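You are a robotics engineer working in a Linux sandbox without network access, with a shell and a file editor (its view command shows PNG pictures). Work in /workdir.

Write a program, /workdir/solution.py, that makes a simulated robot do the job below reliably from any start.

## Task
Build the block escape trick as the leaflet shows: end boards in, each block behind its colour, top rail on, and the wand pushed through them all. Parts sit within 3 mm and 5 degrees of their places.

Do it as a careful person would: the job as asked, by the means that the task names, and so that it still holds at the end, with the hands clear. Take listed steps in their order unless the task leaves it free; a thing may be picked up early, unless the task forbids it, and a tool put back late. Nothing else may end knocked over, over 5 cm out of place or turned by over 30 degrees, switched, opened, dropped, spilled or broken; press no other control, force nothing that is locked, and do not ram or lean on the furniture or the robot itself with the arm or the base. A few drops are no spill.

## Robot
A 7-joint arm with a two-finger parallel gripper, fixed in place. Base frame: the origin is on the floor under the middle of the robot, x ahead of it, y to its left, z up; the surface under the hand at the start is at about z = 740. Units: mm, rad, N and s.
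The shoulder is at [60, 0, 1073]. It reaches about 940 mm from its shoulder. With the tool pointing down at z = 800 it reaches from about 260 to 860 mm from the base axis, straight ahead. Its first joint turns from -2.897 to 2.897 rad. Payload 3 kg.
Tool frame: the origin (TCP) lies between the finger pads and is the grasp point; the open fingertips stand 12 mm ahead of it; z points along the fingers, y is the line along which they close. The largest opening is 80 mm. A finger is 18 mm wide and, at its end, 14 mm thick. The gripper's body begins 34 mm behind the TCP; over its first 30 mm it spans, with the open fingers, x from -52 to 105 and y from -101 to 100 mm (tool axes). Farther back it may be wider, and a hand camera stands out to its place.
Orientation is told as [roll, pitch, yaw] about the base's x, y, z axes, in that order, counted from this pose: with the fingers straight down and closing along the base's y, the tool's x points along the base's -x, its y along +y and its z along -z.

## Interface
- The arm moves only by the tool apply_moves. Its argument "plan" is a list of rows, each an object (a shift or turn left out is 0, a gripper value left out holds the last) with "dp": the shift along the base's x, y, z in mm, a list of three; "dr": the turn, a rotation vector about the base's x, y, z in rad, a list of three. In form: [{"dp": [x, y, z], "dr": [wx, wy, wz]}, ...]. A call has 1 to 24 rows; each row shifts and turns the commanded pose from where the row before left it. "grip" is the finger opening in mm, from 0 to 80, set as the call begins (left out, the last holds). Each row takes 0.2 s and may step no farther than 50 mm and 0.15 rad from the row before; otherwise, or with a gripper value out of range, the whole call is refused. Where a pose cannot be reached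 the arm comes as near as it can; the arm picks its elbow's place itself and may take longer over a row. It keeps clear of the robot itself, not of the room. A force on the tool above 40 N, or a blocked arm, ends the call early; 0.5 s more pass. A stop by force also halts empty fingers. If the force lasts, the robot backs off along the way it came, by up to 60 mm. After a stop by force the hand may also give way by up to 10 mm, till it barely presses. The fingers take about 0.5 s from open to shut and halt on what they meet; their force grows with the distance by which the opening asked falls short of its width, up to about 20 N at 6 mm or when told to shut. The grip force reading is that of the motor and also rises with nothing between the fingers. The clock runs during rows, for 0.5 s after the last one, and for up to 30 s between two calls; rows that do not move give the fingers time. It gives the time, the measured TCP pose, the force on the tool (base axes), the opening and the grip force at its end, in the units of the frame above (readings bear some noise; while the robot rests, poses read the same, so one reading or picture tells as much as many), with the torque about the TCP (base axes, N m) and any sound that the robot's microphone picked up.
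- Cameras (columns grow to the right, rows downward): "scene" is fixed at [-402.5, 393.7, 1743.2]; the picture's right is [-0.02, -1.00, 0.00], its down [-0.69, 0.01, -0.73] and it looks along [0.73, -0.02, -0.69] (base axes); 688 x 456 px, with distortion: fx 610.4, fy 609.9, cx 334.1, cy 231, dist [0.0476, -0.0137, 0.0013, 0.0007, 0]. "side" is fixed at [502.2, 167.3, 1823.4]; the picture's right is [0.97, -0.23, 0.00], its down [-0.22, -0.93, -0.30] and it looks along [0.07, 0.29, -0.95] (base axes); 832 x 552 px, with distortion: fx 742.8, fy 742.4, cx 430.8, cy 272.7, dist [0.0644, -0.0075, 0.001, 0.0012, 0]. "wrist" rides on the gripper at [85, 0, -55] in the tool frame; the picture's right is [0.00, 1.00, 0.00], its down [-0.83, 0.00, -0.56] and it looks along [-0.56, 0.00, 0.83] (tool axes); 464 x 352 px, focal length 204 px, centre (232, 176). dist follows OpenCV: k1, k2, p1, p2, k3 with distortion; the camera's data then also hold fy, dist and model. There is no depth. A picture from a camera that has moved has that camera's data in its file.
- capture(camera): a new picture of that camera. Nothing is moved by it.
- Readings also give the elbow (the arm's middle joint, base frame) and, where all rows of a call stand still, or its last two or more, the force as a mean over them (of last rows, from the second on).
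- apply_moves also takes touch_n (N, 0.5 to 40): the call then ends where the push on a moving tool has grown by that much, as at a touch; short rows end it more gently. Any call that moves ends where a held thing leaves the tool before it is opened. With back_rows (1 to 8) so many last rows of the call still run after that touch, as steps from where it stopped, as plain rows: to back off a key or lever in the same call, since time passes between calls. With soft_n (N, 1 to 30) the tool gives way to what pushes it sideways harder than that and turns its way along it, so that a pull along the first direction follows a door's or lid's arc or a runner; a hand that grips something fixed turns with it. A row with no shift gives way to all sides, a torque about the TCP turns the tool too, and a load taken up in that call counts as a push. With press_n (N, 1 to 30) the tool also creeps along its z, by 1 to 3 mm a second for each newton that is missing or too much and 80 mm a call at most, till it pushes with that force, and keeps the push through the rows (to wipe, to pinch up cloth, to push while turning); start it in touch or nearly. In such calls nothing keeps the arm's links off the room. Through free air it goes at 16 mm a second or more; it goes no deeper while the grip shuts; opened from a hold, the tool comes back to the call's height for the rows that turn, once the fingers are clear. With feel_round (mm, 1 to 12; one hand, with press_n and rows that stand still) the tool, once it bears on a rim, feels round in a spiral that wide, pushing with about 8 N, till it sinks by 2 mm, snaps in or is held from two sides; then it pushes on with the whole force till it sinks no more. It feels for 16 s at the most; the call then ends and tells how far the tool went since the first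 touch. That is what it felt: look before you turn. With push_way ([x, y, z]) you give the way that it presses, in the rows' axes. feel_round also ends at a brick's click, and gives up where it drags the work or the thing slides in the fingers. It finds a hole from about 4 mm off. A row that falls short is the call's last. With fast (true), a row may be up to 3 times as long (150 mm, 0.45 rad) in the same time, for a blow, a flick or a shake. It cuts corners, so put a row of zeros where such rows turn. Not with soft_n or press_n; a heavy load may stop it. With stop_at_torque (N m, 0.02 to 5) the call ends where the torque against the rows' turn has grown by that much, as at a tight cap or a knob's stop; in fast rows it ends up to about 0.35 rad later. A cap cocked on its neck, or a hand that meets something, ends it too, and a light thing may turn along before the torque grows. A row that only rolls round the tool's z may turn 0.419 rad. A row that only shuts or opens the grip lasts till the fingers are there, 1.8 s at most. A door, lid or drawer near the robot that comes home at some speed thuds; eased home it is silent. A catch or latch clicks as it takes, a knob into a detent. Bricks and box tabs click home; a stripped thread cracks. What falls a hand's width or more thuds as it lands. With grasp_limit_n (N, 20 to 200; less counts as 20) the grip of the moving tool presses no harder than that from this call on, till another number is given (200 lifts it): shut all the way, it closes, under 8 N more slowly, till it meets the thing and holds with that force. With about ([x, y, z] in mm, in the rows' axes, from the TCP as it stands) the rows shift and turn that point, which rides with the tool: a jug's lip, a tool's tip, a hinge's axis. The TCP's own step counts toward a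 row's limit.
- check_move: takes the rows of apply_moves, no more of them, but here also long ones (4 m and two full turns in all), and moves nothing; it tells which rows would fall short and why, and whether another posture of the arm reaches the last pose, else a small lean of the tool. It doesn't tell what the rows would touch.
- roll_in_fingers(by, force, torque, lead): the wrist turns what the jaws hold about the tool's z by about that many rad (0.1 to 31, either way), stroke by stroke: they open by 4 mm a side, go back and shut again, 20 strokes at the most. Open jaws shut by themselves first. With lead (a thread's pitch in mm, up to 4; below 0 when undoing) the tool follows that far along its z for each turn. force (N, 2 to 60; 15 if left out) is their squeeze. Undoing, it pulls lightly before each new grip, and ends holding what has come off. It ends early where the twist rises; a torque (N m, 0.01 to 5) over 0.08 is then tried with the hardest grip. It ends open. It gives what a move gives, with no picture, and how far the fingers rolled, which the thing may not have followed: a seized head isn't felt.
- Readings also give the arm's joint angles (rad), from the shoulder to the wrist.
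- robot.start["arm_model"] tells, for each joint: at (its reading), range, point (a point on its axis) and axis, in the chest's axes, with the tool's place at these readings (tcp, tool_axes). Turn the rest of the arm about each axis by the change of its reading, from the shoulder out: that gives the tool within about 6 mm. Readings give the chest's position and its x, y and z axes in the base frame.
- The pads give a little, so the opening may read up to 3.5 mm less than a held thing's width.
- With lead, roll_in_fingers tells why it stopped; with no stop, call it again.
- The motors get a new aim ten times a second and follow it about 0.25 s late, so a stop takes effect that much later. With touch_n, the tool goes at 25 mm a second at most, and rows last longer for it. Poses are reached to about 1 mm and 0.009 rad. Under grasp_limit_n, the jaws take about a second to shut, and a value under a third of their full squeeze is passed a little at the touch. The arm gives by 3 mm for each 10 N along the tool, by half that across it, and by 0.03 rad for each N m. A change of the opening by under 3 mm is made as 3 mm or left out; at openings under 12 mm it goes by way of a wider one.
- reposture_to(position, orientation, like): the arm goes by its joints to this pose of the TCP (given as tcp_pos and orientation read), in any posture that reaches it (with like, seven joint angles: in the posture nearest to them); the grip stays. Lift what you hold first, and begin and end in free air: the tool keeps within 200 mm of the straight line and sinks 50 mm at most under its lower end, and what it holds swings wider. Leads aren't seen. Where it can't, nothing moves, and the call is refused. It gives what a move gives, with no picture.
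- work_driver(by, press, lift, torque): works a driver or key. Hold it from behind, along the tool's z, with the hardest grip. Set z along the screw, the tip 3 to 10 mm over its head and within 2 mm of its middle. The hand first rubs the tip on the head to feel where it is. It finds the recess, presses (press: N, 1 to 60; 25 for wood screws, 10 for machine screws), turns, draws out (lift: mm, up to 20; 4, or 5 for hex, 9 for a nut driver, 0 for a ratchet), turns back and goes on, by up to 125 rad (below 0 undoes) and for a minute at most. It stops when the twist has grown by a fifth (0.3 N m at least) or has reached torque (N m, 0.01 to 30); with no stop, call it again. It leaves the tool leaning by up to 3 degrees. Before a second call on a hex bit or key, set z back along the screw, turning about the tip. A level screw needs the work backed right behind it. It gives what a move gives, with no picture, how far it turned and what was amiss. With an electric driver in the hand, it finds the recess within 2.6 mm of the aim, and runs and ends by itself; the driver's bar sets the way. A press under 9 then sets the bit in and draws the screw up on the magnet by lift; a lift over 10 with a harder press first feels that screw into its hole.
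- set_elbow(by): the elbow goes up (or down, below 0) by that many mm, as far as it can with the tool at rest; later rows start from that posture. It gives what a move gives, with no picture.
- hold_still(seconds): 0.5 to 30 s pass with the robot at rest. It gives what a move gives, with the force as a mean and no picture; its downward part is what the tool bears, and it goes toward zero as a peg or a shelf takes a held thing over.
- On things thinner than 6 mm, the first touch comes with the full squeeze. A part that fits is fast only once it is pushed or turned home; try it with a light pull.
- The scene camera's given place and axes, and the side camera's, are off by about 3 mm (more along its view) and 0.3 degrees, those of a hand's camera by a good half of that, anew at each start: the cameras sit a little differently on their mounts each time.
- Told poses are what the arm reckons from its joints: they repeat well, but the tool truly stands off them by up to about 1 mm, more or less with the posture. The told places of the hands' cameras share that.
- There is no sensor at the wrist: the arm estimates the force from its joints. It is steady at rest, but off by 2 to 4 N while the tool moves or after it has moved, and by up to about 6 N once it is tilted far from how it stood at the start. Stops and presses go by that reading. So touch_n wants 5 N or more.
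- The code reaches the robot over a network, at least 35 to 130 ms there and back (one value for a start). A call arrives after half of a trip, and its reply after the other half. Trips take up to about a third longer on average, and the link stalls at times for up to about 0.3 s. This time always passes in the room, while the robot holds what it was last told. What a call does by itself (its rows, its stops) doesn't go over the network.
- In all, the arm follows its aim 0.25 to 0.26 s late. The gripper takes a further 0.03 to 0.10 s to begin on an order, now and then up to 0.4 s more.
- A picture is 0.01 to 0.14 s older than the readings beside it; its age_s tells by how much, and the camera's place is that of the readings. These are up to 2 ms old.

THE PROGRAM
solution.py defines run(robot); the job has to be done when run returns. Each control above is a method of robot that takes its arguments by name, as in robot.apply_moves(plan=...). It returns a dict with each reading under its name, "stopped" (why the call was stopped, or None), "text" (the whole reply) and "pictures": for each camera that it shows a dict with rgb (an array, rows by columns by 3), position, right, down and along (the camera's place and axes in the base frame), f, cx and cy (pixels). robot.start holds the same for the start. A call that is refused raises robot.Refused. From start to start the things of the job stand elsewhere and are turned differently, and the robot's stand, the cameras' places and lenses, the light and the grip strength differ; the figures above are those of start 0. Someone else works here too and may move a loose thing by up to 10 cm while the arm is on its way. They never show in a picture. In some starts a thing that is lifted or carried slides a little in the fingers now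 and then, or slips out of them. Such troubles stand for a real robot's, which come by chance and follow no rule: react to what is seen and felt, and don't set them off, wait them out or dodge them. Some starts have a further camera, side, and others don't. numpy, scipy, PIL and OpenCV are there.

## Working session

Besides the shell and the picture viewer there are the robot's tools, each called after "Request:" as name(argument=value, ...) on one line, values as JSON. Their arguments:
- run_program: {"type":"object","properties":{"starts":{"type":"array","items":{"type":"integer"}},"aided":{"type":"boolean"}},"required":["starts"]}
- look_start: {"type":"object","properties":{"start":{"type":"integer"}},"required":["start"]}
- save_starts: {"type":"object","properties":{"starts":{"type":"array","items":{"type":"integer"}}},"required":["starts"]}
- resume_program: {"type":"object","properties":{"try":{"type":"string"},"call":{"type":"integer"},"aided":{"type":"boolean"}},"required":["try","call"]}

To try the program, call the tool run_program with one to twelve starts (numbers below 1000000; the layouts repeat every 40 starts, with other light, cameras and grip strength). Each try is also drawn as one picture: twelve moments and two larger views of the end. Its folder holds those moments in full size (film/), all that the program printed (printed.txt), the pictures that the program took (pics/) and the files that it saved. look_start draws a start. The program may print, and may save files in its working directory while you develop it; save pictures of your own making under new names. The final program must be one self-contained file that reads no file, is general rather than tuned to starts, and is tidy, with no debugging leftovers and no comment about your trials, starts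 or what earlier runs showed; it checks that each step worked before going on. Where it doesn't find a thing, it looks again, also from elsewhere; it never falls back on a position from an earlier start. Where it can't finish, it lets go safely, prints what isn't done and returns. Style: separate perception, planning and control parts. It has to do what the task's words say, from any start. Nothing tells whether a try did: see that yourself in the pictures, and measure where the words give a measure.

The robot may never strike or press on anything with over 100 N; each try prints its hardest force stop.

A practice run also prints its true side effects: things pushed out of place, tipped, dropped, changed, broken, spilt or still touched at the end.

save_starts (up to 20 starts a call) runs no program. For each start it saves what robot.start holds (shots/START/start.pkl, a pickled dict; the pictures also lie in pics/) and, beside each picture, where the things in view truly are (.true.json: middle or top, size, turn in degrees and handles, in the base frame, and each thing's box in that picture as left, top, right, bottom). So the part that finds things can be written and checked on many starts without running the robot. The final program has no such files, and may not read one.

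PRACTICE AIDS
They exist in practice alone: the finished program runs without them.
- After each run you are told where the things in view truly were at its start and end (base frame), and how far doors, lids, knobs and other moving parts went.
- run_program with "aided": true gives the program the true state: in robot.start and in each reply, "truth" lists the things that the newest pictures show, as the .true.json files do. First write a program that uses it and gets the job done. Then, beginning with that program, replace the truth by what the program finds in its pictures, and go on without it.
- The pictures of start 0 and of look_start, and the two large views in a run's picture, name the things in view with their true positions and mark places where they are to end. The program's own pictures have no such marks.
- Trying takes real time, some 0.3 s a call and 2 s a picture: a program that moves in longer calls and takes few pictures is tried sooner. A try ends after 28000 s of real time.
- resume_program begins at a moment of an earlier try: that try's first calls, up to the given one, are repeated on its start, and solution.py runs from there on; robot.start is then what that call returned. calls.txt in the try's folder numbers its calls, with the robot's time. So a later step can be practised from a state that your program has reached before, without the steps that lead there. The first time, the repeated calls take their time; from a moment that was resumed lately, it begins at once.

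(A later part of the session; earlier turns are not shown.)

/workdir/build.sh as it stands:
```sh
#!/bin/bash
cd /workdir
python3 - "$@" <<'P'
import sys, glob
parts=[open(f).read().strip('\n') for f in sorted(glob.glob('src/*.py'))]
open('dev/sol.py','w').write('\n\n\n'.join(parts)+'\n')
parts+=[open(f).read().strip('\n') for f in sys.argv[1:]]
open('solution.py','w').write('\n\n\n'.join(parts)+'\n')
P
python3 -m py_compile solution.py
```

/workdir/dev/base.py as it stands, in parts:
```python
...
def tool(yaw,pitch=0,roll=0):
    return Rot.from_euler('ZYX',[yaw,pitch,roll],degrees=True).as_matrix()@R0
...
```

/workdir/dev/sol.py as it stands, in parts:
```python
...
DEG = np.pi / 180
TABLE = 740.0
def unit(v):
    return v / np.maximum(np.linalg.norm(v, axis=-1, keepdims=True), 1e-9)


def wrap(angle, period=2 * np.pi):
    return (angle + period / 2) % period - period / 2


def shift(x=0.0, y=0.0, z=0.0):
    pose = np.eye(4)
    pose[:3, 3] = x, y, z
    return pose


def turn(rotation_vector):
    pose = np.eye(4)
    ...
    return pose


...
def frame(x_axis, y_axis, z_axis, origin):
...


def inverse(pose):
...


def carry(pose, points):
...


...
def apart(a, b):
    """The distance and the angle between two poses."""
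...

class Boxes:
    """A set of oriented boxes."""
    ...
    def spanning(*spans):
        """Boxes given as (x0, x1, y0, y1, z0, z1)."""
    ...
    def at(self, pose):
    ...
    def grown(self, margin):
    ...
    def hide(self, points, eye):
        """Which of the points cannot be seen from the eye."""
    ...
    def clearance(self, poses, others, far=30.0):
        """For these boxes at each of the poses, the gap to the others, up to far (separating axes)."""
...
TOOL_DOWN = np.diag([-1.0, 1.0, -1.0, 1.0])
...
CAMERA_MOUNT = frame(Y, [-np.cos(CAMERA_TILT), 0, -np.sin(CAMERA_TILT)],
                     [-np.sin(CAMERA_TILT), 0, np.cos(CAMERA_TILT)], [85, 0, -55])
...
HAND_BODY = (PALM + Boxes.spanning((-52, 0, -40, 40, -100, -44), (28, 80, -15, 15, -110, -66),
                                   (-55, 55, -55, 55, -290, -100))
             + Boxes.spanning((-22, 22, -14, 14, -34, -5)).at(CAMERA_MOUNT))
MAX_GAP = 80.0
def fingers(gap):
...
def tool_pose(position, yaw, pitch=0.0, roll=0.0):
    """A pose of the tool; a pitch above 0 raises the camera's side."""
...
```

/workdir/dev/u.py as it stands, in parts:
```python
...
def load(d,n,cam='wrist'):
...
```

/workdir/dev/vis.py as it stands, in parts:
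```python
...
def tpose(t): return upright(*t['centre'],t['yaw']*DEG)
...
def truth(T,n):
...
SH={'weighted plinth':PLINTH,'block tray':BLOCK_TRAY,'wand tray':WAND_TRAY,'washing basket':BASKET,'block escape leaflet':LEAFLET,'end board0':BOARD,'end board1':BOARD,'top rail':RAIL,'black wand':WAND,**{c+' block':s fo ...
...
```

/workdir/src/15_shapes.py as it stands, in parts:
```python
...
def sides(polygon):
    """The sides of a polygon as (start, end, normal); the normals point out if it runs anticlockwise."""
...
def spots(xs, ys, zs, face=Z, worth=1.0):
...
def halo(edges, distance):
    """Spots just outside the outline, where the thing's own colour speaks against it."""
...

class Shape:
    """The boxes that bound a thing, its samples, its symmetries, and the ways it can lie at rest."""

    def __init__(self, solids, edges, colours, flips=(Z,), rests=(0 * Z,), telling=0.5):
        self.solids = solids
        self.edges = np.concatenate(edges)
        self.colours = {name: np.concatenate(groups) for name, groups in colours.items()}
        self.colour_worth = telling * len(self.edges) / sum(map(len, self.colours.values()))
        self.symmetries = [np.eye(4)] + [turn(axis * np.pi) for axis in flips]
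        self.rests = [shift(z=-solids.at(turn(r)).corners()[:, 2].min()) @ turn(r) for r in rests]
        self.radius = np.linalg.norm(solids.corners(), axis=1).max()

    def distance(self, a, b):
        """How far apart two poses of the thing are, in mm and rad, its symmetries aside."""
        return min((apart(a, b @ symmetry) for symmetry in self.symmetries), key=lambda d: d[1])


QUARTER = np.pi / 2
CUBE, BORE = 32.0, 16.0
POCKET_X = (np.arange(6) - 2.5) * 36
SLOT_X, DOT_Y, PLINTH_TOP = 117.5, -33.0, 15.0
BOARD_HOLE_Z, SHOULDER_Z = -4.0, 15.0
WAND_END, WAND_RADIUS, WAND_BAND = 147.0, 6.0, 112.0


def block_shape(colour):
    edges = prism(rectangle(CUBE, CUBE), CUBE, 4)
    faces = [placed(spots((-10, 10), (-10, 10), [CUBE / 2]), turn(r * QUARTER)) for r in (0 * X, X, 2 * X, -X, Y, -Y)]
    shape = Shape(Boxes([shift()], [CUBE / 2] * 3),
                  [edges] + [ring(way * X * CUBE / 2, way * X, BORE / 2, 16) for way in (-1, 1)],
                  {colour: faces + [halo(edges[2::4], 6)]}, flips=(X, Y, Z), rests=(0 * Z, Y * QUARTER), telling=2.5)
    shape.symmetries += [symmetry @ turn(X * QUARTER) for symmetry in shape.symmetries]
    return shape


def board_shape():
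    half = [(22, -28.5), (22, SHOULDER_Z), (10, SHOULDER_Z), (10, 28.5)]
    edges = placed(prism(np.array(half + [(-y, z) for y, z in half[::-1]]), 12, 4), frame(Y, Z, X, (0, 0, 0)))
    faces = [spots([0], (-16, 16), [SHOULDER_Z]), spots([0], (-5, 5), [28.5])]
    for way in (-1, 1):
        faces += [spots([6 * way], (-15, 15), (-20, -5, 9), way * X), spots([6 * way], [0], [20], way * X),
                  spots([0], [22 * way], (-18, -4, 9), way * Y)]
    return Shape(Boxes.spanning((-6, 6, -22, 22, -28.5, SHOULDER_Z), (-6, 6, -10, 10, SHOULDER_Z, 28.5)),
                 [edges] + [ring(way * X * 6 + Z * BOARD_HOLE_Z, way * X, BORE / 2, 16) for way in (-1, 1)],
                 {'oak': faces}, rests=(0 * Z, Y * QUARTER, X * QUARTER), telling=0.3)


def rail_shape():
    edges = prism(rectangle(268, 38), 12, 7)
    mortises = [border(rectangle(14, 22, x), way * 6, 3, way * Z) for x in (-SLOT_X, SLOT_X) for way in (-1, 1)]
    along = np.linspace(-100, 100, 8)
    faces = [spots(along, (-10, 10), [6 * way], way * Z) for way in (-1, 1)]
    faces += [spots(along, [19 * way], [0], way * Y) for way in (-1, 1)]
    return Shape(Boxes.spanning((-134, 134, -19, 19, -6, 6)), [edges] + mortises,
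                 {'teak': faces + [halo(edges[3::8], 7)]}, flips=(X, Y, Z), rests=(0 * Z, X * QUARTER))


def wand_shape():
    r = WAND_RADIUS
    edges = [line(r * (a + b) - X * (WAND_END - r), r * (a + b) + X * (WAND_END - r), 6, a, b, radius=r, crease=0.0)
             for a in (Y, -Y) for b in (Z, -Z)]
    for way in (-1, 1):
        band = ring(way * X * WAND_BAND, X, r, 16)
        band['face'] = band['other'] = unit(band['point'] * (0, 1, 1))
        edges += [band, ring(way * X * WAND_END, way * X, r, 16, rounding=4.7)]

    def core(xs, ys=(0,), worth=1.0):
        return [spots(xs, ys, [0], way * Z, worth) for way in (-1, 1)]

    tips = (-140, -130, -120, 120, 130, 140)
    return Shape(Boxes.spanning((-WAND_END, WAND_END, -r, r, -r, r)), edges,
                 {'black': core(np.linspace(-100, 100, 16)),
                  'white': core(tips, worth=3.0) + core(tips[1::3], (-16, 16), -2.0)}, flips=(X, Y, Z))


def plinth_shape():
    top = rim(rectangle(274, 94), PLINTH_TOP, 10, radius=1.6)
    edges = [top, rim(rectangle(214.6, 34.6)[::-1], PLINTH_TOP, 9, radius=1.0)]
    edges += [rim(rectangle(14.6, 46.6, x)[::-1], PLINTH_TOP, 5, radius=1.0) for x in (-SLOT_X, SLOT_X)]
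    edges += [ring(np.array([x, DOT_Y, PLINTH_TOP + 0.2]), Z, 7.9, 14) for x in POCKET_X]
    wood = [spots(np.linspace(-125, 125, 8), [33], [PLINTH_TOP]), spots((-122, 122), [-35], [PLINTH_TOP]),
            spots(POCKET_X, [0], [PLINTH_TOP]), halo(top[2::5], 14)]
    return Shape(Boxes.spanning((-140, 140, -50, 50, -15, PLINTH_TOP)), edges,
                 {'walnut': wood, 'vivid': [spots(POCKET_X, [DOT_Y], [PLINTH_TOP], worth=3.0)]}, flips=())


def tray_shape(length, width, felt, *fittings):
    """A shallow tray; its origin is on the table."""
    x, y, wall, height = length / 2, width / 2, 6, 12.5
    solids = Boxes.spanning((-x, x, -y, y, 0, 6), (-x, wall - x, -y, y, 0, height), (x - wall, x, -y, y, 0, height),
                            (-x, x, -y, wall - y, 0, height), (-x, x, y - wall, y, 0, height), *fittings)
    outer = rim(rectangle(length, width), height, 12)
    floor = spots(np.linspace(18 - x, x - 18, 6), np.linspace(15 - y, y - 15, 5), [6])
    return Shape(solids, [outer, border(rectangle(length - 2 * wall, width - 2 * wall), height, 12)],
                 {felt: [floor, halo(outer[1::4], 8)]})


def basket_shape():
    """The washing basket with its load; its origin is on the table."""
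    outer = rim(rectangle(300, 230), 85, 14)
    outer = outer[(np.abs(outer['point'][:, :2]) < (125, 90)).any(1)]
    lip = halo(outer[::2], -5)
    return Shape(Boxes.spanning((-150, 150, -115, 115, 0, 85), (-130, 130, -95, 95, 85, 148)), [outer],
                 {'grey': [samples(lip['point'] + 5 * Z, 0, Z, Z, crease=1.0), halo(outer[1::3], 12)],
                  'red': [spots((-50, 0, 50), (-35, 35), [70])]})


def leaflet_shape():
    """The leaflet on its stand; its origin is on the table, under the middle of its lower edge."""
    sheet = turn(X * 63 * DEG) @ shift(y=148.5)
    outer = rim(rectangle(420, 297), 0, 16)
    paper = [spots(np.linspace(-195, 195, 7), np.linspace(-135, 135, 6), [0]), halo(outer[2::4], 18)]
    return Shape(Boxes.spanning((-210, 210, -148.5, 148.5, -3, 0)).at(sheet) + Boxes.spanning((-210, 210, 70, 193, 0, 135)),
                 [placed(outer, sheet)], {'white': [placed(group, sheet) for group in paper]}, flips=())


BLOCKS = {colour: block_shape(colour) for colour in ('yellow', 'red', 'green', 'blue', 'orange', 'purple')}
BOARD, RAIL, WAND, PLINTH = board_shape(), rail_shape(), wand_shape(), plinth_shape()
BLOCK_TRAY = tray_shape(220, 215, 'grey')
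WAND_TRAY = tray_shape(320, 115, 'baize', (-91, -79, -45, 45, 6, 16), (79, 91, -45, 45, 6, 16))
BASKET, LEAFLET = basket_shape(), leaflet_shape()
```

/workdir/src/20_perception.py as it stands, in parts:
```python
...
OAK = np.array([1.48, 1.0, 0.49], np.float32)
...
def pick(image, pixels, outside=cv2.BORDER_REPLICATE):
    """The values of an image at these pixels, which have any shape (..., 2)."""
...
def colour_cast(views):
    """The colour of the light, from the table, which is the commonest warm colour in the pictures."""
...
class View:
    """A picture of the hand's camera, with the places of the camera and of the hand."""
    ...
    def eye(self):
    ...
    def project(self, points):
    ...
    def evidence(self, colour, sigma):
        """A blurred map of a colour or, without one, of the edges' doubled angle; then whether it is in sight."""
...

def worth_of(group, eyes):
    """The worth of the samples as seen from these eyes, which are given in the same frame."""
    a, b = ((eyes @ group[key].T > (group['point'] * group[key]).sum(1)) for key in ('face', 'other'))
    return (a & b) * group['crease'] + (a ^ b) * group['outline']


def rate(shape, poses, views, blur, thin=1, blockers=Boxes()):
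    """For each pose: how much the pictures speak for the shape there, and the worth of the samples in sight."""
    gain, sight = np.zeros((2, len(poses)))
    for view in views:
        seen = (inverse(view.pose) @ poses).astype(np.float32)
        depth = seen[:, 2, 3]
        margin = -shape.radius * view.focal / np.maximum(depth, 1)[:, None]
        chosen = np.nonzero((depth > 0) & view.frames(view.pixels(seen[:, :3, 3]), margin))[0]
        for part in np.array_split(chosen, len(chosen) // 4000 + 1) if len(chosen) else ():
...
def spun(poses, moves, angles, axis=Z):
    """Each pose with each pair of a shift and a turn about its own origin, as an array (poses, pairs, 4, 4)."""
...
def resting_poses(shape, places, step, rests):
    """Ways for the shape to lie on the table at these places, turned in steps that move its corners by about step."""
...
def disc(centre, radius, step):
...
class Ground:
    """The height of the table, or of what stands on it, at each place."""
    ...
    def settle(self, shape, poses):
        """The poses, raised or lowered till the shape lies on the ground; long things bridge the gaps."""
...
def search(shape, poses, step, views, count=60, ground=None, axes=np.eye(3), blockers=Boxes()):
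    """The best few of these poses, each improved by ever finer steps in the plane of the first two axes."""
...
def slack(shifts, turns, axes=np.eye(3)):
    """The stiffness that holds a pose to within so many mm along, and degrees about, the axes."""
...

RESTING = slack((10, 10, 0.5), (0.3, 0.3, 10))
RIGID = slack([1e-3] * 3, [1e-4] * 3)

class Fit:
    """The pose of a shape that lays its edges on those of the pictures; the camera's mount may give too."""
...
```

View /workdir/v/m.png

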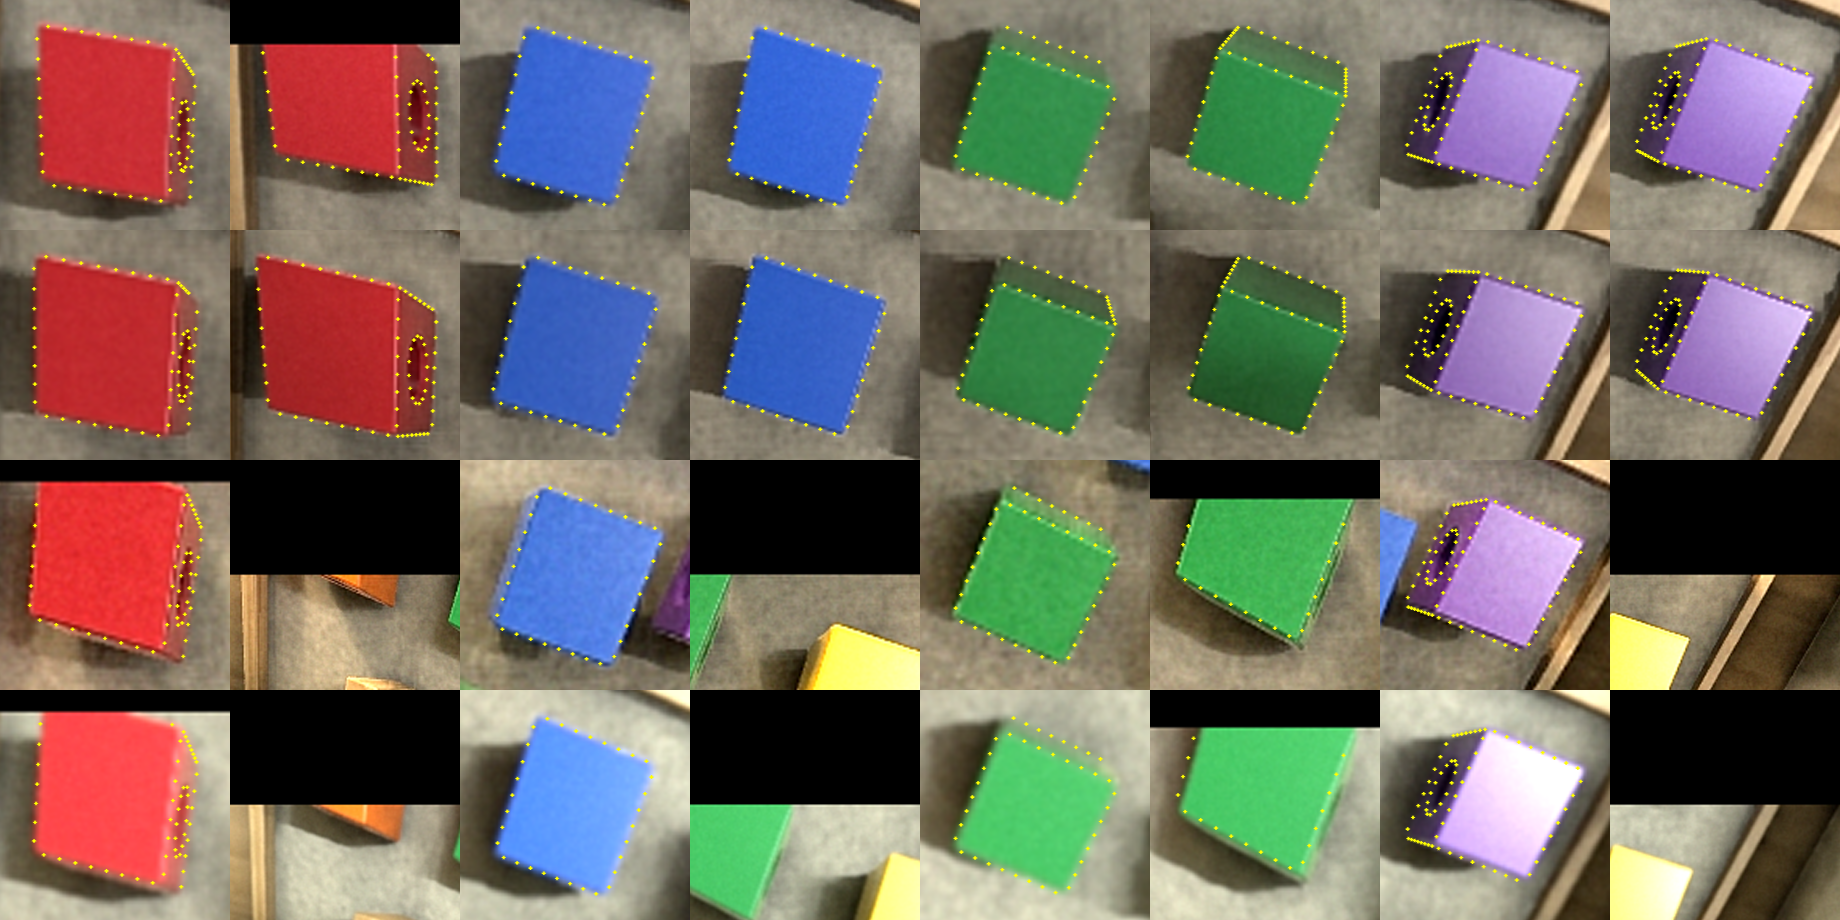

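```bash
cd /workdir && python3 - <<'P'
s=open('/workdir/src/20_perception.py').read()
a=s.index('def worth_of'); b=s.index('def rate')
s=s[:a]+'''def worth_of(group, eyes):
    """The worth of the samples as seen from these eyes, which are given in the same frame."""
    a, b = (eyes @ group[key].T - (group['point'] * group[key]).sum(1) for key in ('face', 'other'))
    squareness = np.minimum(a, b) / np.linalg.norm(eyes, axis=1, keepdims=True)
    return np.clip(4 * squareness - 0.6, 0, 1) * group['crease'] + (a * b < 0) * group['outline']


'''+s[b:]
open('/workdir/src/20_perception.py','w').write(s)

s=open('/workdir/src/15_shapes.py').read()
a=s.index('class Shape'); b=s.index('QUARTER =')
s=s[:a]+'''class Shape:
    """A kind of thing.

    solids bound it; edges and colours are its samples, and telling weighs the colours against the edges.
    It looks the same after half a turn about each of the flips, and lies still when turned by one of the rests.
    It is searched for on a grid of that step, and counts as seen from the least rating on.
    """

    def __init__(self, solids, edges, colours, step, least, flips=(Z,), rests=(0 * Z,), telling=0.5):
        self.solids, self.step, self.least = solids, step, least
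        self.edges = np.concatenate(edges)
        self.colours = {name: np.concatenate(groups) for name, groups in colours.items()}
        self.colour_worth = telling * len(self.edges) / sum(map(len, self.colours.values()))
        self.symmetries = [np.eye(4)] + [turn(axis * np.pi) for axis in flips]
        self.rests = [shift(z=-solids.at(turn(r)).corners()[:, 2].min()) @ turn(r) for r in rests]
        self.radius = np.linalg.norm(solids.corners(), axis=1).max()
        self.lookalikes = [np.eye(4)]

    def nearest(self, pose, other):
        """Of the poses that symmetry makes the same as this one, that which is turned most like the other."""
        return max((pose @ symmetry for symmetry in self.symmetries), key=lambda p: np.sum(p[:3, :3] * other[:3, :3]))

    def distance(self, pose, other):
        return apart(self.nearest(pose, other), other)


'''+s[b:]
s=s.replace("{colour: faces + [halo(edges[2::4], 6)]}, flips=(X, Y, Z), rests=(0 * Z, Y * QUARTER), telling=2.5)","{colour: faces + [halo(edges[2::4], 6)]}, step=8, least=0.22,\n                  flips=(X, Y, Z), rests=(0 * Z, Y * QUARTER), telling=2.5)")
s=s.replace("for symmetry in shape.symmetries]\n    return shape","for symmetry in shape.symmetries]\n    shape.lookalikes += [turn(Y * QUARTER), turn(Z * QUARTER)]\n    return shape")
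s=s.replace("{'oak': faces}, rests","{'oak': faces}, step=5, least=0.15, rests")
s=s.replace("{'teak': faces + [halo(edges[3::8], 7)]}, flips","{'teak': faces + [halo(edges[3::8], 7)]}, step=8, least=0.3, flips")
s=s.replace("""    return Shape(Boxes.spanning((-WAND_END, WAND_END, -r, r, -r, r)), edges,
                 {'black': core(np.linspace(-100, 100, 16)),
                  'white': core(tips, worth=3.0) + core(tips[1::3], (-16, 16), -2.0)}, flips=(X, Y, Z))
""","""    colours = {'black': core(np.linspace(-100, 100, 16)), 'white': core(tips, worth=3) + core(tips[1::3], (-16, 16), -2)}
    shape = Shape(Boxes.spanning((-WAND_END, WAND_END, -r, r, -r, r)), edges, colours, step=7, least=0.22)
    shape.symmetries = [flip @ turn(X * roll * DEG) for flip in shape.symmetries for roll in range(0, 360, 10)]
    return shape
""")
s=s.replace("[PLINTH_TOP], worth=3.0)]}, flips=())","[PLINTH_TOP], worth=3.0)]},\n                 step=16, least=0.3, flips=())")
s=s.replace("{felt: [floor, halo(outer[1::4], 8)]})","{felt: [floor, halo(outer[1::4], 8)]}, step=20, least=0.25)")
s=s.replace("'red': [spots((-50, 0, 50), (-35, 35), [70])]})","'red': [spots((-50, 0, 50), (-35, 35), [70])]}, step=30, least=0.35)")
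s=s.replace("for group in paper]}, flips=())","for group in paper]}, step=40, least=0.4, flips=())")
open('/workdir/src/15_shapes.py','w').write(s)
P
cat > src/25_scene.py <<'E'
def rating(shape, pose, views, blockers):
    """The gain of one pose, and its gain for each sample in sight."""
    gain, sight = rate(shape, pose[None], views, 0.5, blockers=blockers)
    return gain[0], gain[0] / max(sight[0], 15)


def workplace(step):
    """Places on a grid over all that lies ahead of the robot."""
    places = disc(np.zeros(2), 1050, step)
    return places[(np.linalg.norm(places, axis=1) > 400) & (np.abs(np.arctan2(*places.T[::-1]) - 0.5) < 1.5)]


class Thing:
    def __init__(self, name, shape):
        self.name, self.shape = name, shape
        self.pose = None
        self.views = []


class Scene:
    """What is known of the things on the table, and of the camera."""

    def __init__(self):
        self.plinth = Thing('plinth', PLINTH)
        self.block_tray, self.wand_tray = Thing('block tray', BLOCK_TRAY), Thing('wand tray', WAND_TRAY)
        self.basket, self.leaflet = Thing('basket', BASKET), Thing('leaflet', LEAFLET)
        self.boards = [Thing('end board', BOARD) for _ in range(2)]
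        self.blocks = {colour: Thing(colour + ' block', shape) for colour, shape in BLOCKS.items()}
        self.rail, self.wand = Thing('top rail', RAIL), Thing('wand', WAND)
        self.furniture = [self.plinth, self.block_tray, self.wand_tray, self.basket, self.leaflet]
        self.parts = [*self.blocks.values(), *self.boards, self.rail, self.wand]
        self.mount, self.cast = np.eye(4), 1.0
        self.overview = []

    def solids(self, *without):
        things = [t for t in self.furniture + self.parts if t.pose is not None and t not in without]
        return sum((t.shape.solids.at(t.pose) for t in things), Boxes())

    def blockers(self, thing):
        return self.solids(thing, self.block_tray, self.wand_tray).grown(-0.3)

    def take_overview(self, views):
        self.overview, self.cast = views, colour_cast(views)
        for view in views:
            view.cast = self.cast

    def calibrate(self, views):
        """Finds how the camera truly sits on the hand, from views of the plinth from several sides."""
        fit = Fit(PLINTH, self.plinth.pose, views + self.overview, slack((10, 10, 1), (0.2, 0.2, 3)), blur=5,
                  mount=slack([2.5] * 3, [0.2] * 3))
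        fit = Fit(PLINTH, fit.pose, views, slack((5, 5, 1), (0.1, 0.1, 1)), mount=slack([1] * 3, [0.1] * 3))
        self.mount = inverse(views[0].told) @ views[0].pose
        for view in self.overview:
            view.pose = view.told @ self.mount
        self.plinth.pose, self.plinth.views = fit.pose, views
        return fit.match > 0.4

    def polish(self, thing, pose, views, blockers):
        """Fits a thing that is near this pose, level if it looks so; returns the gain, the rating and the pose."""
        shape = thing.shape
        best = Fit(shape, pose, views, RESTING, blockers, blur=2.5).pose
        gain = rating(shape, best, views, blockers)[0]
        if thing in self.parts:
            askew = Fit(shape, best, views, ASKEW, blockers, blur=4).pose
            if rating(shape, askew, views, blockers)[0] > gain + 0.12 * abs(gain) + 3:
                best = askew
        rated = [(*rating(shape, best @ other, views, blockers), best @ other) for other in shape.lookalikes]
        return max(rated, key=lambda r: r[0])

    def adopt(self, thing, poses, views):
        """Takes the best of these poses for the thing's, if the views bear it out."""
        blockers = self.blockers(thing)
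        _, quality, pose = max((self.polish(thing, pose, views, blockers) for pose in poses), key=lambda r: r[0])
        if quality < thing.shape.least:
            return False
        thing.pose, thing.views = pose, list(views)
        return True

    def locate(self, thing, views, centre=None, radius=140):
        """Searches the views for a thing, round a centre or everywhere."""
        shape = thing.shape
        places = workplace(shape.step) if centre is None else disc(centre, radius, shape.step)
        poses = resting_poses(shape, places, 1.4 * shape.step, shape.rests)
        ground = None
        if thing is self.leaflet:
            poses = poses[(unit(poses[:, :2, 3]) * poses[:, :2, 1]).sum(1) > 0.5]
        elif thing in self.parts:
            ground = Ground(self.solids(thing))
            ground.settle(shape, poses)
        return self.adopt(thing, search(shape, poses, shape.step, views, ground=ground)[:3], views)

    def nearby(self, shape, pose, views, blockers, axes=np.eye(3), step=3.0):
        """The best pose within a few steps of this one, in the plane of the first two axes."""
        moves = np.array(list(itertools.product((0, -1, 1, -2, 2, -3, 3), repeat=3))) * step
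        angles = moves[:, 2] / shape.radius * 0.7
        poses = spun(pose[None], moves[:, :2] @ axes[:, :2].T, angles, axes[:, 2])[0]
        return search(shape, poses, step, views, count=8, axes=axes, blockers=blockers)[0]

    def track(self, thing, view):
        """Finds a thing again in a new view, if it still is about where it was."""
        before, earlier = thing.pose, thing.views[-2:]
        found = self.nearby(thing.shape, before, [view], self.blockers(thing))
        if not self.adopt(thing, [before, found], [view]):
            return False
        if earlier and np.linalg.norm(thing.pose[:3, 3] - before[:3, 3]) < 3:
            self.adopt(thing, [thing.pose], earlier + [view])
        return True

    def track_plinth(self, view):
        """Fits the plinth as this view shows it, which takes up the arm's small errors in that posture."""
        blockers = self.blockers(self.plinth)
        fit = Fit(PLINTH, self.plinth.pose, [view], slack((1, 1, 0.7), (0.1, 0.1, 0.15)), blockers)
        if fit.match < 0.45 or apart(fit.pose, self.plinth.pose)[0] > 2.5:
            return False
        self.move_plinth(fit.pose)
        return True

    def move_plinth(self, pose):
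        """Sets the plinth's pose; what stands on it goes along."""
        change = pose @ inverse(self.plinth.pose)
        for part in self.parts:
            if part.seat is not None:
                part.pose = change @ part.pose
        self.plinth.pose = pose

    def track_held(self, thing, view):
        """Finds how a thing sits between the fingers, where it may have slid or swung."""
        shape, axes, blockers = thing.shape, view.tool[:3, :3], self.blockers(thing)
        slid = self.nearby(shape, thing.pose, [view], blockers, axes[:, [2, 0, 1]], step=4.0)
        firm = Fit(shape, thing.pose, [view], slack((1, 0.3, 0.7), (0.5, 0.7, 0.2), axes), blockers).pose
        loose = Fit(shape, slid, [view], slack((3, 0.5, 3), (5, 4, 0.5), axes), blockers, blur=3).pose
        (gain, quality), (loose_gain, loose_quality) = (rating(shape, p, [view], blockers) for p in (firm, loose))
        if loose_gain > gain + 0.08 * abs(gain) + 1:
            firm, quality = loose, loose_quality
        if quality < 0.7 * shape.least:
            return False
        thing.pose = firm
        return True

    def dot_colours(self):
        """The colours of the plinth's dots, from one end to the other."""
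        dots = carry(self.plinth.pose, [(x, DOT_Y, PLINTH_TOP) for x in POCKET_X])
        votes = sum(np.array([pick(view.evidence(colour, 1), view.project(dots), cv2.BORDER_CONSTANT)[:, 0]
                              for colour in BLOCKS]) for view in self.plinth.views)
        order = max(itertools.permutations(range(6)), key=lambda rows: votes[rows, range(6)].sum())
        return [list(BLOCKS)[row] for row in order]

    def bare_table(self, places, radius):
        """Which of the places have bare table all round them in the overview."""
        points = np.insert(places[:, None] + disc(np.zeros(2), radius, radius / 2), 2, TABLE, axis=2)
        seen = sum(pick(view.evidence('oak', 3), view.project(points), cv2.BORDER_CONSTANT) for view in self.overview)
        return (seen[..., 0] > 0.4 * np.maximum(seen[..., 1], 0.5)).all(1)
E
python3 - <<'P'
s=open('/workdir/src/25_scene.py').read()
s=s.replace("        self.views = []\n\n\nclass Scene","        self.views = []\n        self.seat = None\n\n\nclass Scene")
open('/workdir/src/25_scene.py','w').write(s)
s=open('/workdir/src/20_perception.py').read()
s=s.replace("RESTING = slack((10, 10, 0.5), (0.3, 0.3, 10))\n","RESTING = slack((10, 10, 1), (0.3, 0.3, 10))\nASKEW = slack((10, 10, 6), (15, 15, 10))\n")
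open('/workdir/src/20_perception.py','w').write(s)
P
cat > src/30_planning.py <<'E'
# ======================================================================================
# Planning
# ======================================================================================

SHOULDER = np.array([60.0, 0.0])
ROOM = Boxes.spanning((-1500, 1500, -1500, 1500, TABLE - 100, TABLE), (-65, 185, -125, 125, TABLE, 1200))
STANDOFF = 70.0
RELEASE = 9.0


def polar(poses):
    """Poses of the tool as radius, azimuth, height, yaw against the azimuth, pitch and roll."""
    out = poses[..., :2, 3] - SHOULDER
    azimuth = np.arctan2(out[..., 1], out[..., 0])
    yaw, pitch, roll = Rotation.from_matrix((poses @ TOOL_DOWN)[..., :3, :3]).as_euler('ZYX').T
    twist = wrap(yaw - azimuth - 45 * DEG) + 45 * DEG
    return np.stack([np.linalg.norm(out, axis=-1), azimuth, poses[..., 2, 3], twist, pitch, roll], -1)


def from_polar(rows):
    return np.array([tool_pose([*(SHOULDER + radius * np.array([np.cos(azimuth), np.sin(azimuth)])), z],
                               azimuth + twist, pitch, roll) for radius, azimuth, z, twist, pitch, roll in rows])


def moved(poses, offsets):
    result = np.array(poses)
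    result[..., :3, 3] += offsets
    return result


def lean(tools):
    return np.arccos(np.clip(-tools[..., 2, 2], -1, 1))


class Reach:
    """The arm's kinematics, with its elbow up."""

    def __init__(self, model, chest, home):
        self.points, self.axes = carry(chest, model['point']), unit(np.array(model['axis']) @ chest[:3, :3].T)
        self.home, self.at = home, np.array(model['at'])
        self.low, self.high = np.array(model['range']).T
        self.low[3], self.low[5] = 0.72, 0.1

    def forward(self, angles):
        poses = np.tile(np.eye(4), (len(angles), 1, 1))
        axes, points = [], []
        for axis, point, change in zip(self.axes, self.points, (angles - self.at).T):
            axes.append(poses[:, :3, :3] @ axis)
            points.append(poses[:, :3, :3] @ point + poses[:, :3, 3])
            link = np.tile(np.eye(4), (len(angles), 1, 1))
            link[:, :3, :3] = Rotation.from_rotvec(np.outer(change, axis)).as_matrix()
            link[:, :3, 3] = point - link[:, :3, :3] @ point
            poses = poses @ link
        poses = poses @ self.home
        return poses, np.concatenate([np.cross(axes, poses[:, :3, 3] - points) / 300, axes], 2).transpose(1, 2, 0)

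    def margin(self, goals):
        """How far the joints stay from their limits at these poses; below 0 where one is out of reach."""
        change = polar(goals) - polar(self.home)
        angles = np.tile([self.at[0], 0.3, 0, 1.9, 0, 0.9, self.at[6]], (len(goals), 1))
        angles[:, 0] += change[:, 1]
        angles[:, 6] -= change[:, 3]
        for _ in range(14):
            poses, jacobian = self.forward(angles)
            jacobian[:, :, 2] = 0
            turns = Rotation.from_matrix(goals[:, :3, :3] @ poses[:, :3, :3].transpose(0, 2, 1)).as_rotvec()
            miss = np.hstack([(goals - poses)[:, :3, 3] / 300, turns])
            across = jacobian.transpose(0, 2, 1)
            step = (across @ np.linalg.solve(jacobian @ across + 1e-3 * np.eye(6), miss[..., None]))[..., 0]
            angles += step / np.maximum(1, 2 * np.abs(step).max(1, keepdims=True))
            angles[:, 3] = np.maximum(angles[:, 3], 0.6)
        margin = np.minimum(angles - self.low, self.high - angles).min(1)
        return np.where(np.linalg.norm(miss, axis=1) < 0.005, margin, -1.0)


GRASP = np.dtype([('pose', 'f8', (4, 4)), ('width', 'f8'), ('cost', 'f8')])


def pinches(axis, width, point, depths, cost=0.0, pitches=(0, 10, 20, 35, 45), roll=0.0):
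    """Poses of the tool in a part's frame that close along an axis; depths tell how far the TCP stays back."""
    square = np.roll(axis, 1)
    angles = sorted({(quarter + way * pitch) % 360 for quarter in (0, 90, 180, 270) for pitch in pitches for way in (-1, 1)})
    found = []
    for angle, way, (depth, extra) in itertools.product(angles, (-1, 1), depths.items()):
        ahead = turn(axis * angle * DEG)[:3, :3] @ square
        pose = frame(np.cross(way * axis, ahead), way * axis, ahead, point) @ turn(X * roll * DEG) @ shift(z=-depth)
        found.append((pose, width, cost + extra))
    return np.array(found, GRASP)


def clear_of(shape, grasps):
    grasps = np.concatenate(grasps)
    return grasps[HAND_BODY.clearance(grasps['pose'], shape.solids) > 5]


def block_grasps(shape):
    depths = {6: 0.0, 9: 0.6, 3: 0.6}
    return clear_of(shape, [pinches(axis, CUBE, 0 * X, depths, cost) for axis, cost in ((X, 1.5), (Y, 0), (Z, 0))])


def board_grasps():
    return clear_of(BOARD, [pinches(X, 12, 7 * Z, {2: 0.0, 6: 0.5}), pinches(Y, 44, 3 * Z, {3: 1.0, 8: 1.3})])


def rail_grasps():
    """The rail is best held near its middle, with the camera over a mortise; a rolled grasp adds reach."""
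    groups = []
    for x, roll in itertools.product((0, -30, 30, -55, 55, -66, 66, -106, 106, -120, 120), (0, -5, 5, -10, 10, -15, 15)):
        depths = {4: 0.0, 6.5: 0.5}
        group = pinches(Y, 38 + 0.15 * abs(roll), x * X, depths, 0.4 * abs(roll) + 2 * bool(roll), (0, 10, 20), roll)
        towards = x * np.sign(group['pose'][:, 0, 0])
        group['cost'] += (abs(x) / 75) ** 3 + 1.5 * (towards < 45)
        groups.append(group[np.abs(group['pose'][:, 2, 2]) > 0.8])
    return clear_of(RAIL, groups)


def wand_grasps():
    groups = [pinches(Y, 12, x * X, {4: 0.0}, (abs(x) / 80) ** 2, (0, 10, 20)) for x in (0, -30, 30, -60, 60, -110, 110)]
    grasps = np.concatenate([group[group['pose'][:, 2, 2] < -0.8] for group in groups])
    rolled = [grasps.copy() for _ in range(7)]
    for group, roll in zip(rolled, range(-30, 31, 10)):
        group['pose'] = turn(X * roll * DEG) @ group['pose']
    return clear_of(WAND, rolled)


GRASPS = {BOARD: board_grasps(), RAIL: rail_grasps(), WAND: wand_grasps(),
          **{shape: block_grasps(shape) for shape in BLOCKS.values()}}


class Place:
    """Where a part is to be let go: its pose in an anchor's frame, and the straight way in from a hover."""

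    def __init__(self, anchor, local, hover, entry, back=Z, cost=0.0):
        self.anchor, self.local, self.hover, self.entry, self.cost = anchor, local, hover, entry, cost
        self.local_back = back

    @property
    def pose(self):
        return self.anchor.pose @ self.local if self.anchor else self.local

    @property
    def back(self):
        return self.anchor.pose[:3, :3] @ self.local_back if self.anchor else self.local_back


class Planner:
    def __init__(self, scene, reach):
        self.scene, self.reach = scene, reach

    def obstacles(self, *without):
        """The room and the things in it; those that are only roughly known are taken as larger."""
        rough = (self.scene.basket, self.scene.leaflet)
        bulky = sum((t.shape.solids.at(t.pose).grown(5) for t in rough if t.pose is not None), ROOM)
        return bulky + self.scene.solids(*rough, *without)

    def strain(self, stops, gaps, obstacles):
        """How awkward each row of tool poses is for the hand and the arm; infinite where it cannot be done."""
        rows, count = stops.shape[:2]
        gaps = np.broadcast_to(gaps, rows)
        cost = 2.5 * lean(stops[:, 0]) + 3 * lean(stops[:, 0]) ** 2
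        cost[lean(stops[:, 0]) > 57 * DEG] = np.inf

        def charge(chosen, measure, least, ample, price):
            chosen = chosen & np.isfinite(cost)
            if chosen.any():
                room = measure(stops[chosen].reshape(-1, 4, 4)).reshape(-1, count).min(1)
                cost[chosen] += np.where(room < least, np.inf, price * np.maximum(ample - room, 0) / (ample - least))

        for gap in np.unique(gaps):
            charge(gaps == gap, lambda poses: fingers(gap).clearance(poses, obstacles, 4.0), 0.7, 4, 1.2)
        charge(True, lambda poses: HAND_BODY.clearance(poses, obstacles, 10.0), 3.5, 10, 1.2)
        charge(True, self.reach.margin, 0, 0.2, 1.0)
        return cost

    def picking(self, thing, pose, grasps):
        """The cost of each grasp on a thing that lies at a pose, and the best opening for it."""
        tools = pose @ grasps['pose']
        stops = np.stack([tools @ shift(z=-back) for back in (0, 25, STANDOFF)] + [moved(tools, 45 * Z)], 1)
        obstacles = self.obstacles(thing)
        gaps = grasps['width'] + np.array([[14], [9], [6]])
        costs = np.array([self.strain(stops, gap, obstacles) + extra for gap, extra in zip(gaps, (0, 0.3, 0.8))])
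        return costs.min(0) + grasps['cost'], gaps[costs.argmin(0), np.arange(len(grasps))]

    def placing(self, thing, places, grasps):
        """For each grasp: the least cost of letting the thing go at one of the places, which, and the tool's pose."""
        obstacles, symmetries = self.obstacles(thing), np.array(thing.shape.symmetries)
        best, which, goals = np.full(len(grasps), np.inf), np.zeros(len(grasps), int), np.zeros((len(grasps), 4, 4))
        for index, place in enumerate(places):
            if thing.shape.solids.clearance(moved(place.pose, place.back * place.hover), obstacles)[0] < 3:
                continue
            tools = place.pose @ symmetries[:, None] @ grasps['pose']
            way, grasp = np.nonzero(lean(tools) < (31 if thing.shape is WAND else 57) * DEG)
            tools = tools[way, grasp]
            stops = np.stack([moved(tools, place.back * place.hover * share) for share in (0, 0.5, 1)]
                             + [tools @ shift(z=-STANDOFF)], 1)
            cost = self.strain(stops, grasps['width'][grasp] + RELEASE, obstacles) + place.cost
            for k in np.argsort(-cost):
                if cost[k] < best[grasp[k]]:
                    best[grasp[k]], which[grasp[k]], goals[grasp[k]] = cost[k], index, tools[k]
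        return best, which, goals

    def good_grasps(self, thing, hand):
        """The grasps that can be made now, the easiest first, with their costs and openings."""
        grasps = GRASPS[thing.shape]
        grasps = grasps[lean(thing.pose @ grasps['pose']) < 57 * DEG]
        cost, gaps = self.picking(thing, thing.pose, grasps)
        change = np.abs(polar(thing.pose @ grasps['pose'] @ shift(z=-STANDOFF)) - polar(hand))
        cost += 0.1 * change[:, 3] + 0.4 * (change @ (1, 600, 1, 100, 100, 100) > 20)
        order = np.argsort(cost)[:min(np.isfinite(cost).sum(), 120)]
        return grasps[order], cost[order], gaps[order]

    def grasp(self, thing, places, hand, direct_only=False):
        """The grasp and the opening by which to take a thing to one of the places, or first to a spare place."""
        grasps, cost, gaps = self.good_grasps(thing, hand)
        if not len(grasps):
            return None
        cost = cost + self.placing(thing, places, grasps)[0]
        if np.isfinite(cost.min()):
            return grasps[cost.argmin()], gaps[cost.argmin()]
        spare = None if direct_only else self.spare_place(thing, grasps, places)
        return spare and (grasps[spare[1]], gaps[spare[1]])

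    def spare_places(self, thing):
        """Ways to set a thing down on bare table, the nearest first."""
        shape = thing.shape
        spots_ = workplace(45)
        spots_ = spots_[np.abs(np.linalg.norm(spots_ - SHOULDER, axis=1) - 520) < 150]
        spots_ = spots_[self.scene.bare_table(spots_, 50)]
        poses = resting_poses(shape, spots_, shape.radius / 4, shape.rests)
        corners = poses[:, None, :2, 3] + shape.solids.corners()[[0, 7]] @ poses[:, :2, :3].transpose(0, 2, 1)
        poses = poses[self.scene.bare_table(corners.reshape(-1, 2), 25).reshape(-1, 2).all(1)]
        room = shape.solids.clearance(poses, self.scene.solids(thing), 60.0)
        cost = np.linalg.norm(poses[:, :2, 3] - thing.pose[:2, 3], axis=1) - 6 * room
        return poses[[k for k in np.argsort(cost) if room[k] > 25]]

    def spare_place(self, thing, grasps, places):
        """A place on the table that one of the grasps serves, and from which the thing can go on to the places."""
        onward = GRASPS[thing.shape]
        if places:
            cost = self.placing(thing, places, onward)[0] + onward['cost']
            onward = onward[np.argsort(cost)[:min(np.isfinite(cost).sum(), 60)]]
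        poses = self.spare_places(thing)
        poses = poses[(lean(poses[:, None] @ onward['pose']) < 57 * DEG).any(1)]
        found = []
        for pose in poses[:80]:
            place = Place(None, pose, hover=45, entry=0)
            cost = self.placing(thing, [place], grasps)[0] + grasps['cost'] + 0.02 * np.arange(len(grasps))
            if np.isfinite(cost.min()):
                again = self.picking(thing, pose, onward)[0].min() if places else 0
                if np.isfinite(again):
                    found.append((cost.min() + again, place, cost.argmin()))
            if len(found) == 8:
                break
        return min(found, key=lambda f: f[0])[1:] if found else None

    def place(self, thing, held, places):
        """Where to let go of a thing that is held by that grasp, and the tool's pose there."""
        cost, which, goals = self.placing(thing, places, held[None])
        return (places[which[0]], goals[0]) if np.isfinite(cost[0]) else None

    def viewpoint(self, target, distance, yaw, slant, load):
        """A pose from which the camera sees the target well, about from that distance, side and slant."""
        options = np.array(list(itertools.product(np.arange(-170, 181, 10) * DEG, (-10, 0, 12, 25), (1, 1.3, 1.7, 2.3))))
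        towards = np.array([-np.sin(25 * DEG), 0, np.cos(25 * DEG)])
        tools = np.array([tool_pose(target, yaw + side, pitch * DEG)
                          @ shift(*(-CAMERA_MOUNT[:3, 3] - towards * distance * scale)) for side, pitch, scale in options])
        cost = np.abs(options[:, 0]) + 2 * np.abs((25 - options[:, 1]) * DEG - slant) + 2 * options[:, 2]
        obstacles = self.obstacles(load and load.thing)
        tall = self.scene.solids(*self.scene.parts, self.scene.plinth, self.scene.block_tray, self.scene.wand_tray)
        cost += 3 * tall.hide((tools @ CAMERA_MOUNT)[:, :3, 3], np.asarray(target, float))
        fine = (body(MAX_GAP, load).clearance(tools, obstacles) > 20) & (self.reach.margin(tools) > 0.05)
        return tools[fine][cost[fine].argmin()] if fine.any() else None

    def path(self, start, goal, gap, load):
        """Poses that lead from one to another, over and round the things between, or None."""
        a, b = polar(start), polar(goal)
        routes = [[a, b]]
        for rise, cap in itertools.product((0, 40, 90, 160, 240), (np.inf, 640, 500)):
            top = max(a[2], b[2]) + rise
            routes.append([a, *([min(end[0], cap), end[1], top, *end[3:]] for end in (a, b)), b])
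        obstacles, hand = self.obstacles(load and load.thing), body(gap, load)
        least = min(6, hand.clearance([start, goal], obstacles).min() - 1)
        rated = []
        for route in routes:
            rows = [a]
            for p, q in zip(np.array(route), np.array(route[1:])):
                run = np.linalg.norm((q - p)[:3] * (1, max(p[0], q[0]), 1))
                spin = np.linalg.norm([(q - p)[1] + (q - p)[3], *(q - p)[4:]])
                rows += list(np.linspace(p, q, int(np.ceil(max(run / 36, spin / 0.13))) + 1)[1:])
            poses = from_polar(rows)
            room = hand.clearance(poses, obstacles, 28.0)
            if room.min() > least:
                rated.append((len(poses) + 6 * (((28 - room) / 14) ** 2).sum(), poses))
        for _, poses in sorted(rated, key=lambda r: r[0]):
            if len(poses) < 3 or self.reach.margin(poses[1:-1]).min() > -0.05:
                return poses[1:]
        return None


class Load:
    """A thing in the hand, and the grasp that holds it."""

    def __init__(self, thing, grasp):
        self.thing, self.grasp = thing, grasp.copy()


def body(gap, load):
    """The hand and what it holds, in the tool frame."""
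    hand = HAND_BODY + fingers(gap)
    return hand + load.thing.shape.solids.at(inverse(load.grasp['pose'])) if load else hand


# The places of the parts on the plinth.
SEAT_Z = {'block': PLINTH_TOP + 12, 'board': PLINTH_TOP + 16.5}
RAIL_Z = SEAT_Z['board'] + SHOULDER_Z + 6
WAND_HOME = shift(z=SEAT_Z['block'])


def board_place(plinth, way):
    return Place(plinth, shift(way * SLOT_X, 0, SEAT_Z['board']), hover=45, entry=12)


def block_place(plinth, index):
    return Place(plinth, shift(POCKET_X[index], 0, SEAT_Z['block']), hover=48, entry=4)


def rail_place(plinth):
    return Place(plinth, shift(z=RAIL_Z), hover=32, entry=13.5)


def wand_places(plinth, first_end):
    """Ways to start the wand into either end board, as deep as a grasp allows."""
    return [Place(plinth, shift(way * out, 0, 0) @ WAND_HOME, hover=SLOT_X + 18 + WAND_END - out,
                  entry=SLOT_X + 6 + WAND_END - out, back=way * X, cost=out / 40 + 1.5 * (way != first_end))
            for way in (-1, 1) for out in (93, 123, 153, 183)]
E
./build.sh dev/collect.py && cd dev && cat > layouts.py <<'E'
from vis import *
# scenery of all 40 layouts from the fixed cameras
out={}
for s in range(40):
    d=pickle.load(open(f'/workdir/shots/{s}/start.pkl','rb')); T={}
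    for f in glob.glob(f'/workdir/shots/{s}/pics/*.true.json'):
        for k,t in enumerate(json.load(open(f))['things']):
            n=t['name']
            if 'yaw' not in t: continue
            if n=='end board': n+=str(k%2)
            T[n]=tpose(t)
    T={n:truth(T,n) for n in T}
    vs=[]
    for c in ('scene','side'):
        p=dict(d['pictures'][c]); K=np.array([[p['f'],0,p['cx']],[0,p['fy'],p['cy']],[0,0,1]]); p['rgb']=cv2.undistort(p['rgb'],K,p['dist'])
        v=View.__new__(View); View.beside_hand=lambda s:np.ones(s.light.shape[:2],np.float32); v.__init__(p,shift(0,0,-5000),80,np.eye(4))
        pts=np.insert(disc(T['weighted plinth'][:3,3],250,10),2,TABLE,axis=1); l=pick(v.light,v.project(pts))+1e-3; w=np.log(l[:,1]/l[:,2]); l=l[w>np.percentile(w,80)-.3]; v.cast=np.median(l/l[:,1:2],0)/OAK; vs.append(v)
    T['wand tray']=T['black wand']@shift(0,28,-22)
    if np.linalg.norm(T['wand tray'][:2,3]-T['top rail'][:2,3])>30: T['wand tray']=T['black wand']@shift(0,-28,-22)
    m=T['end board0'].copy(); m[:3,3]=(T['end board0'][:3,3]+T['end board1'][:3,3])/2
    T['block tray']=m@shift(0,-66,0); T['block tray'][2,3]=TABLE
    msg=''
    for n,c in (('washing basket',T['block tray']@[-280,0,0,1]),('block escape leaflet',(T['block tray'][:,3]+T['wand tray'][:,3])/2)):
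        sh=SH[n]; ps=resting_poses(sh,disc(c,250 if 'leaf' in n else 100,20),30,sh.rests)
        if 'leaf' in n: ps=ps[(unit(ps[:,:2,3])*ps[:,:2,1]).sum(1)>0.5]
        b=search(sh,ps,20,vs)[0]; g,w=rate(sh,b[None],vs,2)
        msg+=' %s %.2f %s %s'%(n[-7:],g[0]/w[0],(inverse(T['block tray'])@b)[:2,3].round(0),'chk %.0f'%sh.distance(T[n],b)[0] if n in T else '')
        T.setdefault(n,b)
    out[s]=(T,{k:v for k,v in d.items() if k!='pictures'}); print(s,msg)
pickle.dump(out,open('layouts.pkl','wb'))
E
python3 layouts.py
```

```text
0   basket 0.51 [-294.  -16.]  leaflet 0.48 [225. 186.] 
1   basket 0.58 [-259.    3.]  leaflet 0.53 [186. 221.] 
2   basket 0.57 [-268.   -6.]  leaflet 0.52 [206. 208.] 
3   basket 0.64 [-283.  -12.]  leaflet 0.48 [203. 183.] 
4   basket 0.49 [-252.   11.]  leaflet 0.51 [234. 195.] 
5   basket 0.55 [-257.   -6.]  leaflet 0.53 [241. 171.] 
6   basket 0.61 [-259.   52.]  leaflet 0.59 [257. 121.] chk 2
7   basket 0.62 [-267.    4.]  leaflet 0.50 [188. 156.] 
8   basket 0.60 [-267.   23.]  leaflet 0.53 [220. 213.] 
9   basket 0.55 [-269.   53.]  leaflet 0.56 [261. 161.] 
10   basket 0.51 [-270.   14.]  leaflet 0.49 [244. 190.] 
11   basket 0.64 [-258.  117.]  leaflet 0.59 [253.  99.] 
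12   basket 0.43 [-265.   75.] chk 4 leaflet 0.50 [253. 146.] 
13   basket 0.48 [-249.   28.]  leaflet 0.55 [262. 167.] 
14   basket 0.53 [-253.    6.]  leaflet 0.48 [257. 191.] 
15   basket 0.41 [-267.   58.]  leaflet 0.58 [247. 154.] 
16   basket 0.61 [-278.   46.]  leaflet 0.59 [227. 178.] 
17   basket 0.59 [-275.  -49.]  leaflet 0.48 [138. 196.] 
18   basket 0.40 [-269.   65.]  leaflet 0.58 [242. 155.] 
19   basket 0.33 [-267.   -3.]  leaflet 0.56 [215. 172.] 
20   basket 0.64 [-248.   40.]  leaflet 0.52 [319. 187.] 
21   basket 0.51 [-262.   17.]  leaflet 0.52 [223. 208.] 
22   basket 0.43 [-264.    2.]  leaflet 0.51 [188. 169.] 
23   basket 0.59 [-254.   58.]  leaflet 0.51 [265. 165.] chk 10
24   basket 0.58 [-257.   45.]  leaflet 0.52 [249. 172.] 
25   basket 0.62 [-289.   10.]  leaflet 0.48 [200. 181.] 
26   basket 0.47 [-246.   43.]  leaflet 0.58 [205. 150.] 
27   basket 0.61 [-276.  -14.]  leaflet 0.43 [185. 180.] chk 5
28   basket 0.23 [-276.   19.]  leaflet 0.53 [212. 196.] 
29   basket 0.60 [-292.  -43.]  leaflet 0.51 [182. 217.] 
30   basket 0.47 [-269.   18.]  leaflet 0.49 [215. 177.] 
31   basket 0.59 [-293.   31.]  leaflet 0.39 [203. 194.] 
32   basket 0.42 [-260.   15.]  leaflet 0.48 [220. 230.] 
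33   basket 0.58 [-262.   46.]  leaflet 0.56 [249. 146.] 
34   basket 0.35 [-293.   24.] chk 2 leaflet 0.58 [166. 154.] 
35   basket 0.25 [-253.   20.] chk 7 leaflet 0.45 [247. 170.] 
36   basket 0.56 [-269.   12.]  leaflet 0.51 [212. 169.] 
37   basket 0.65 [-263.   21.] chk 3 leaflet 0.56 [239. 173.] 
38   basket 0.57 [-267.   46.]  leaflet 0.47 [226. 182.] 
39   basket 0.57 [-259.   47.]  leaflet 0.55 [246. 200.] 
```

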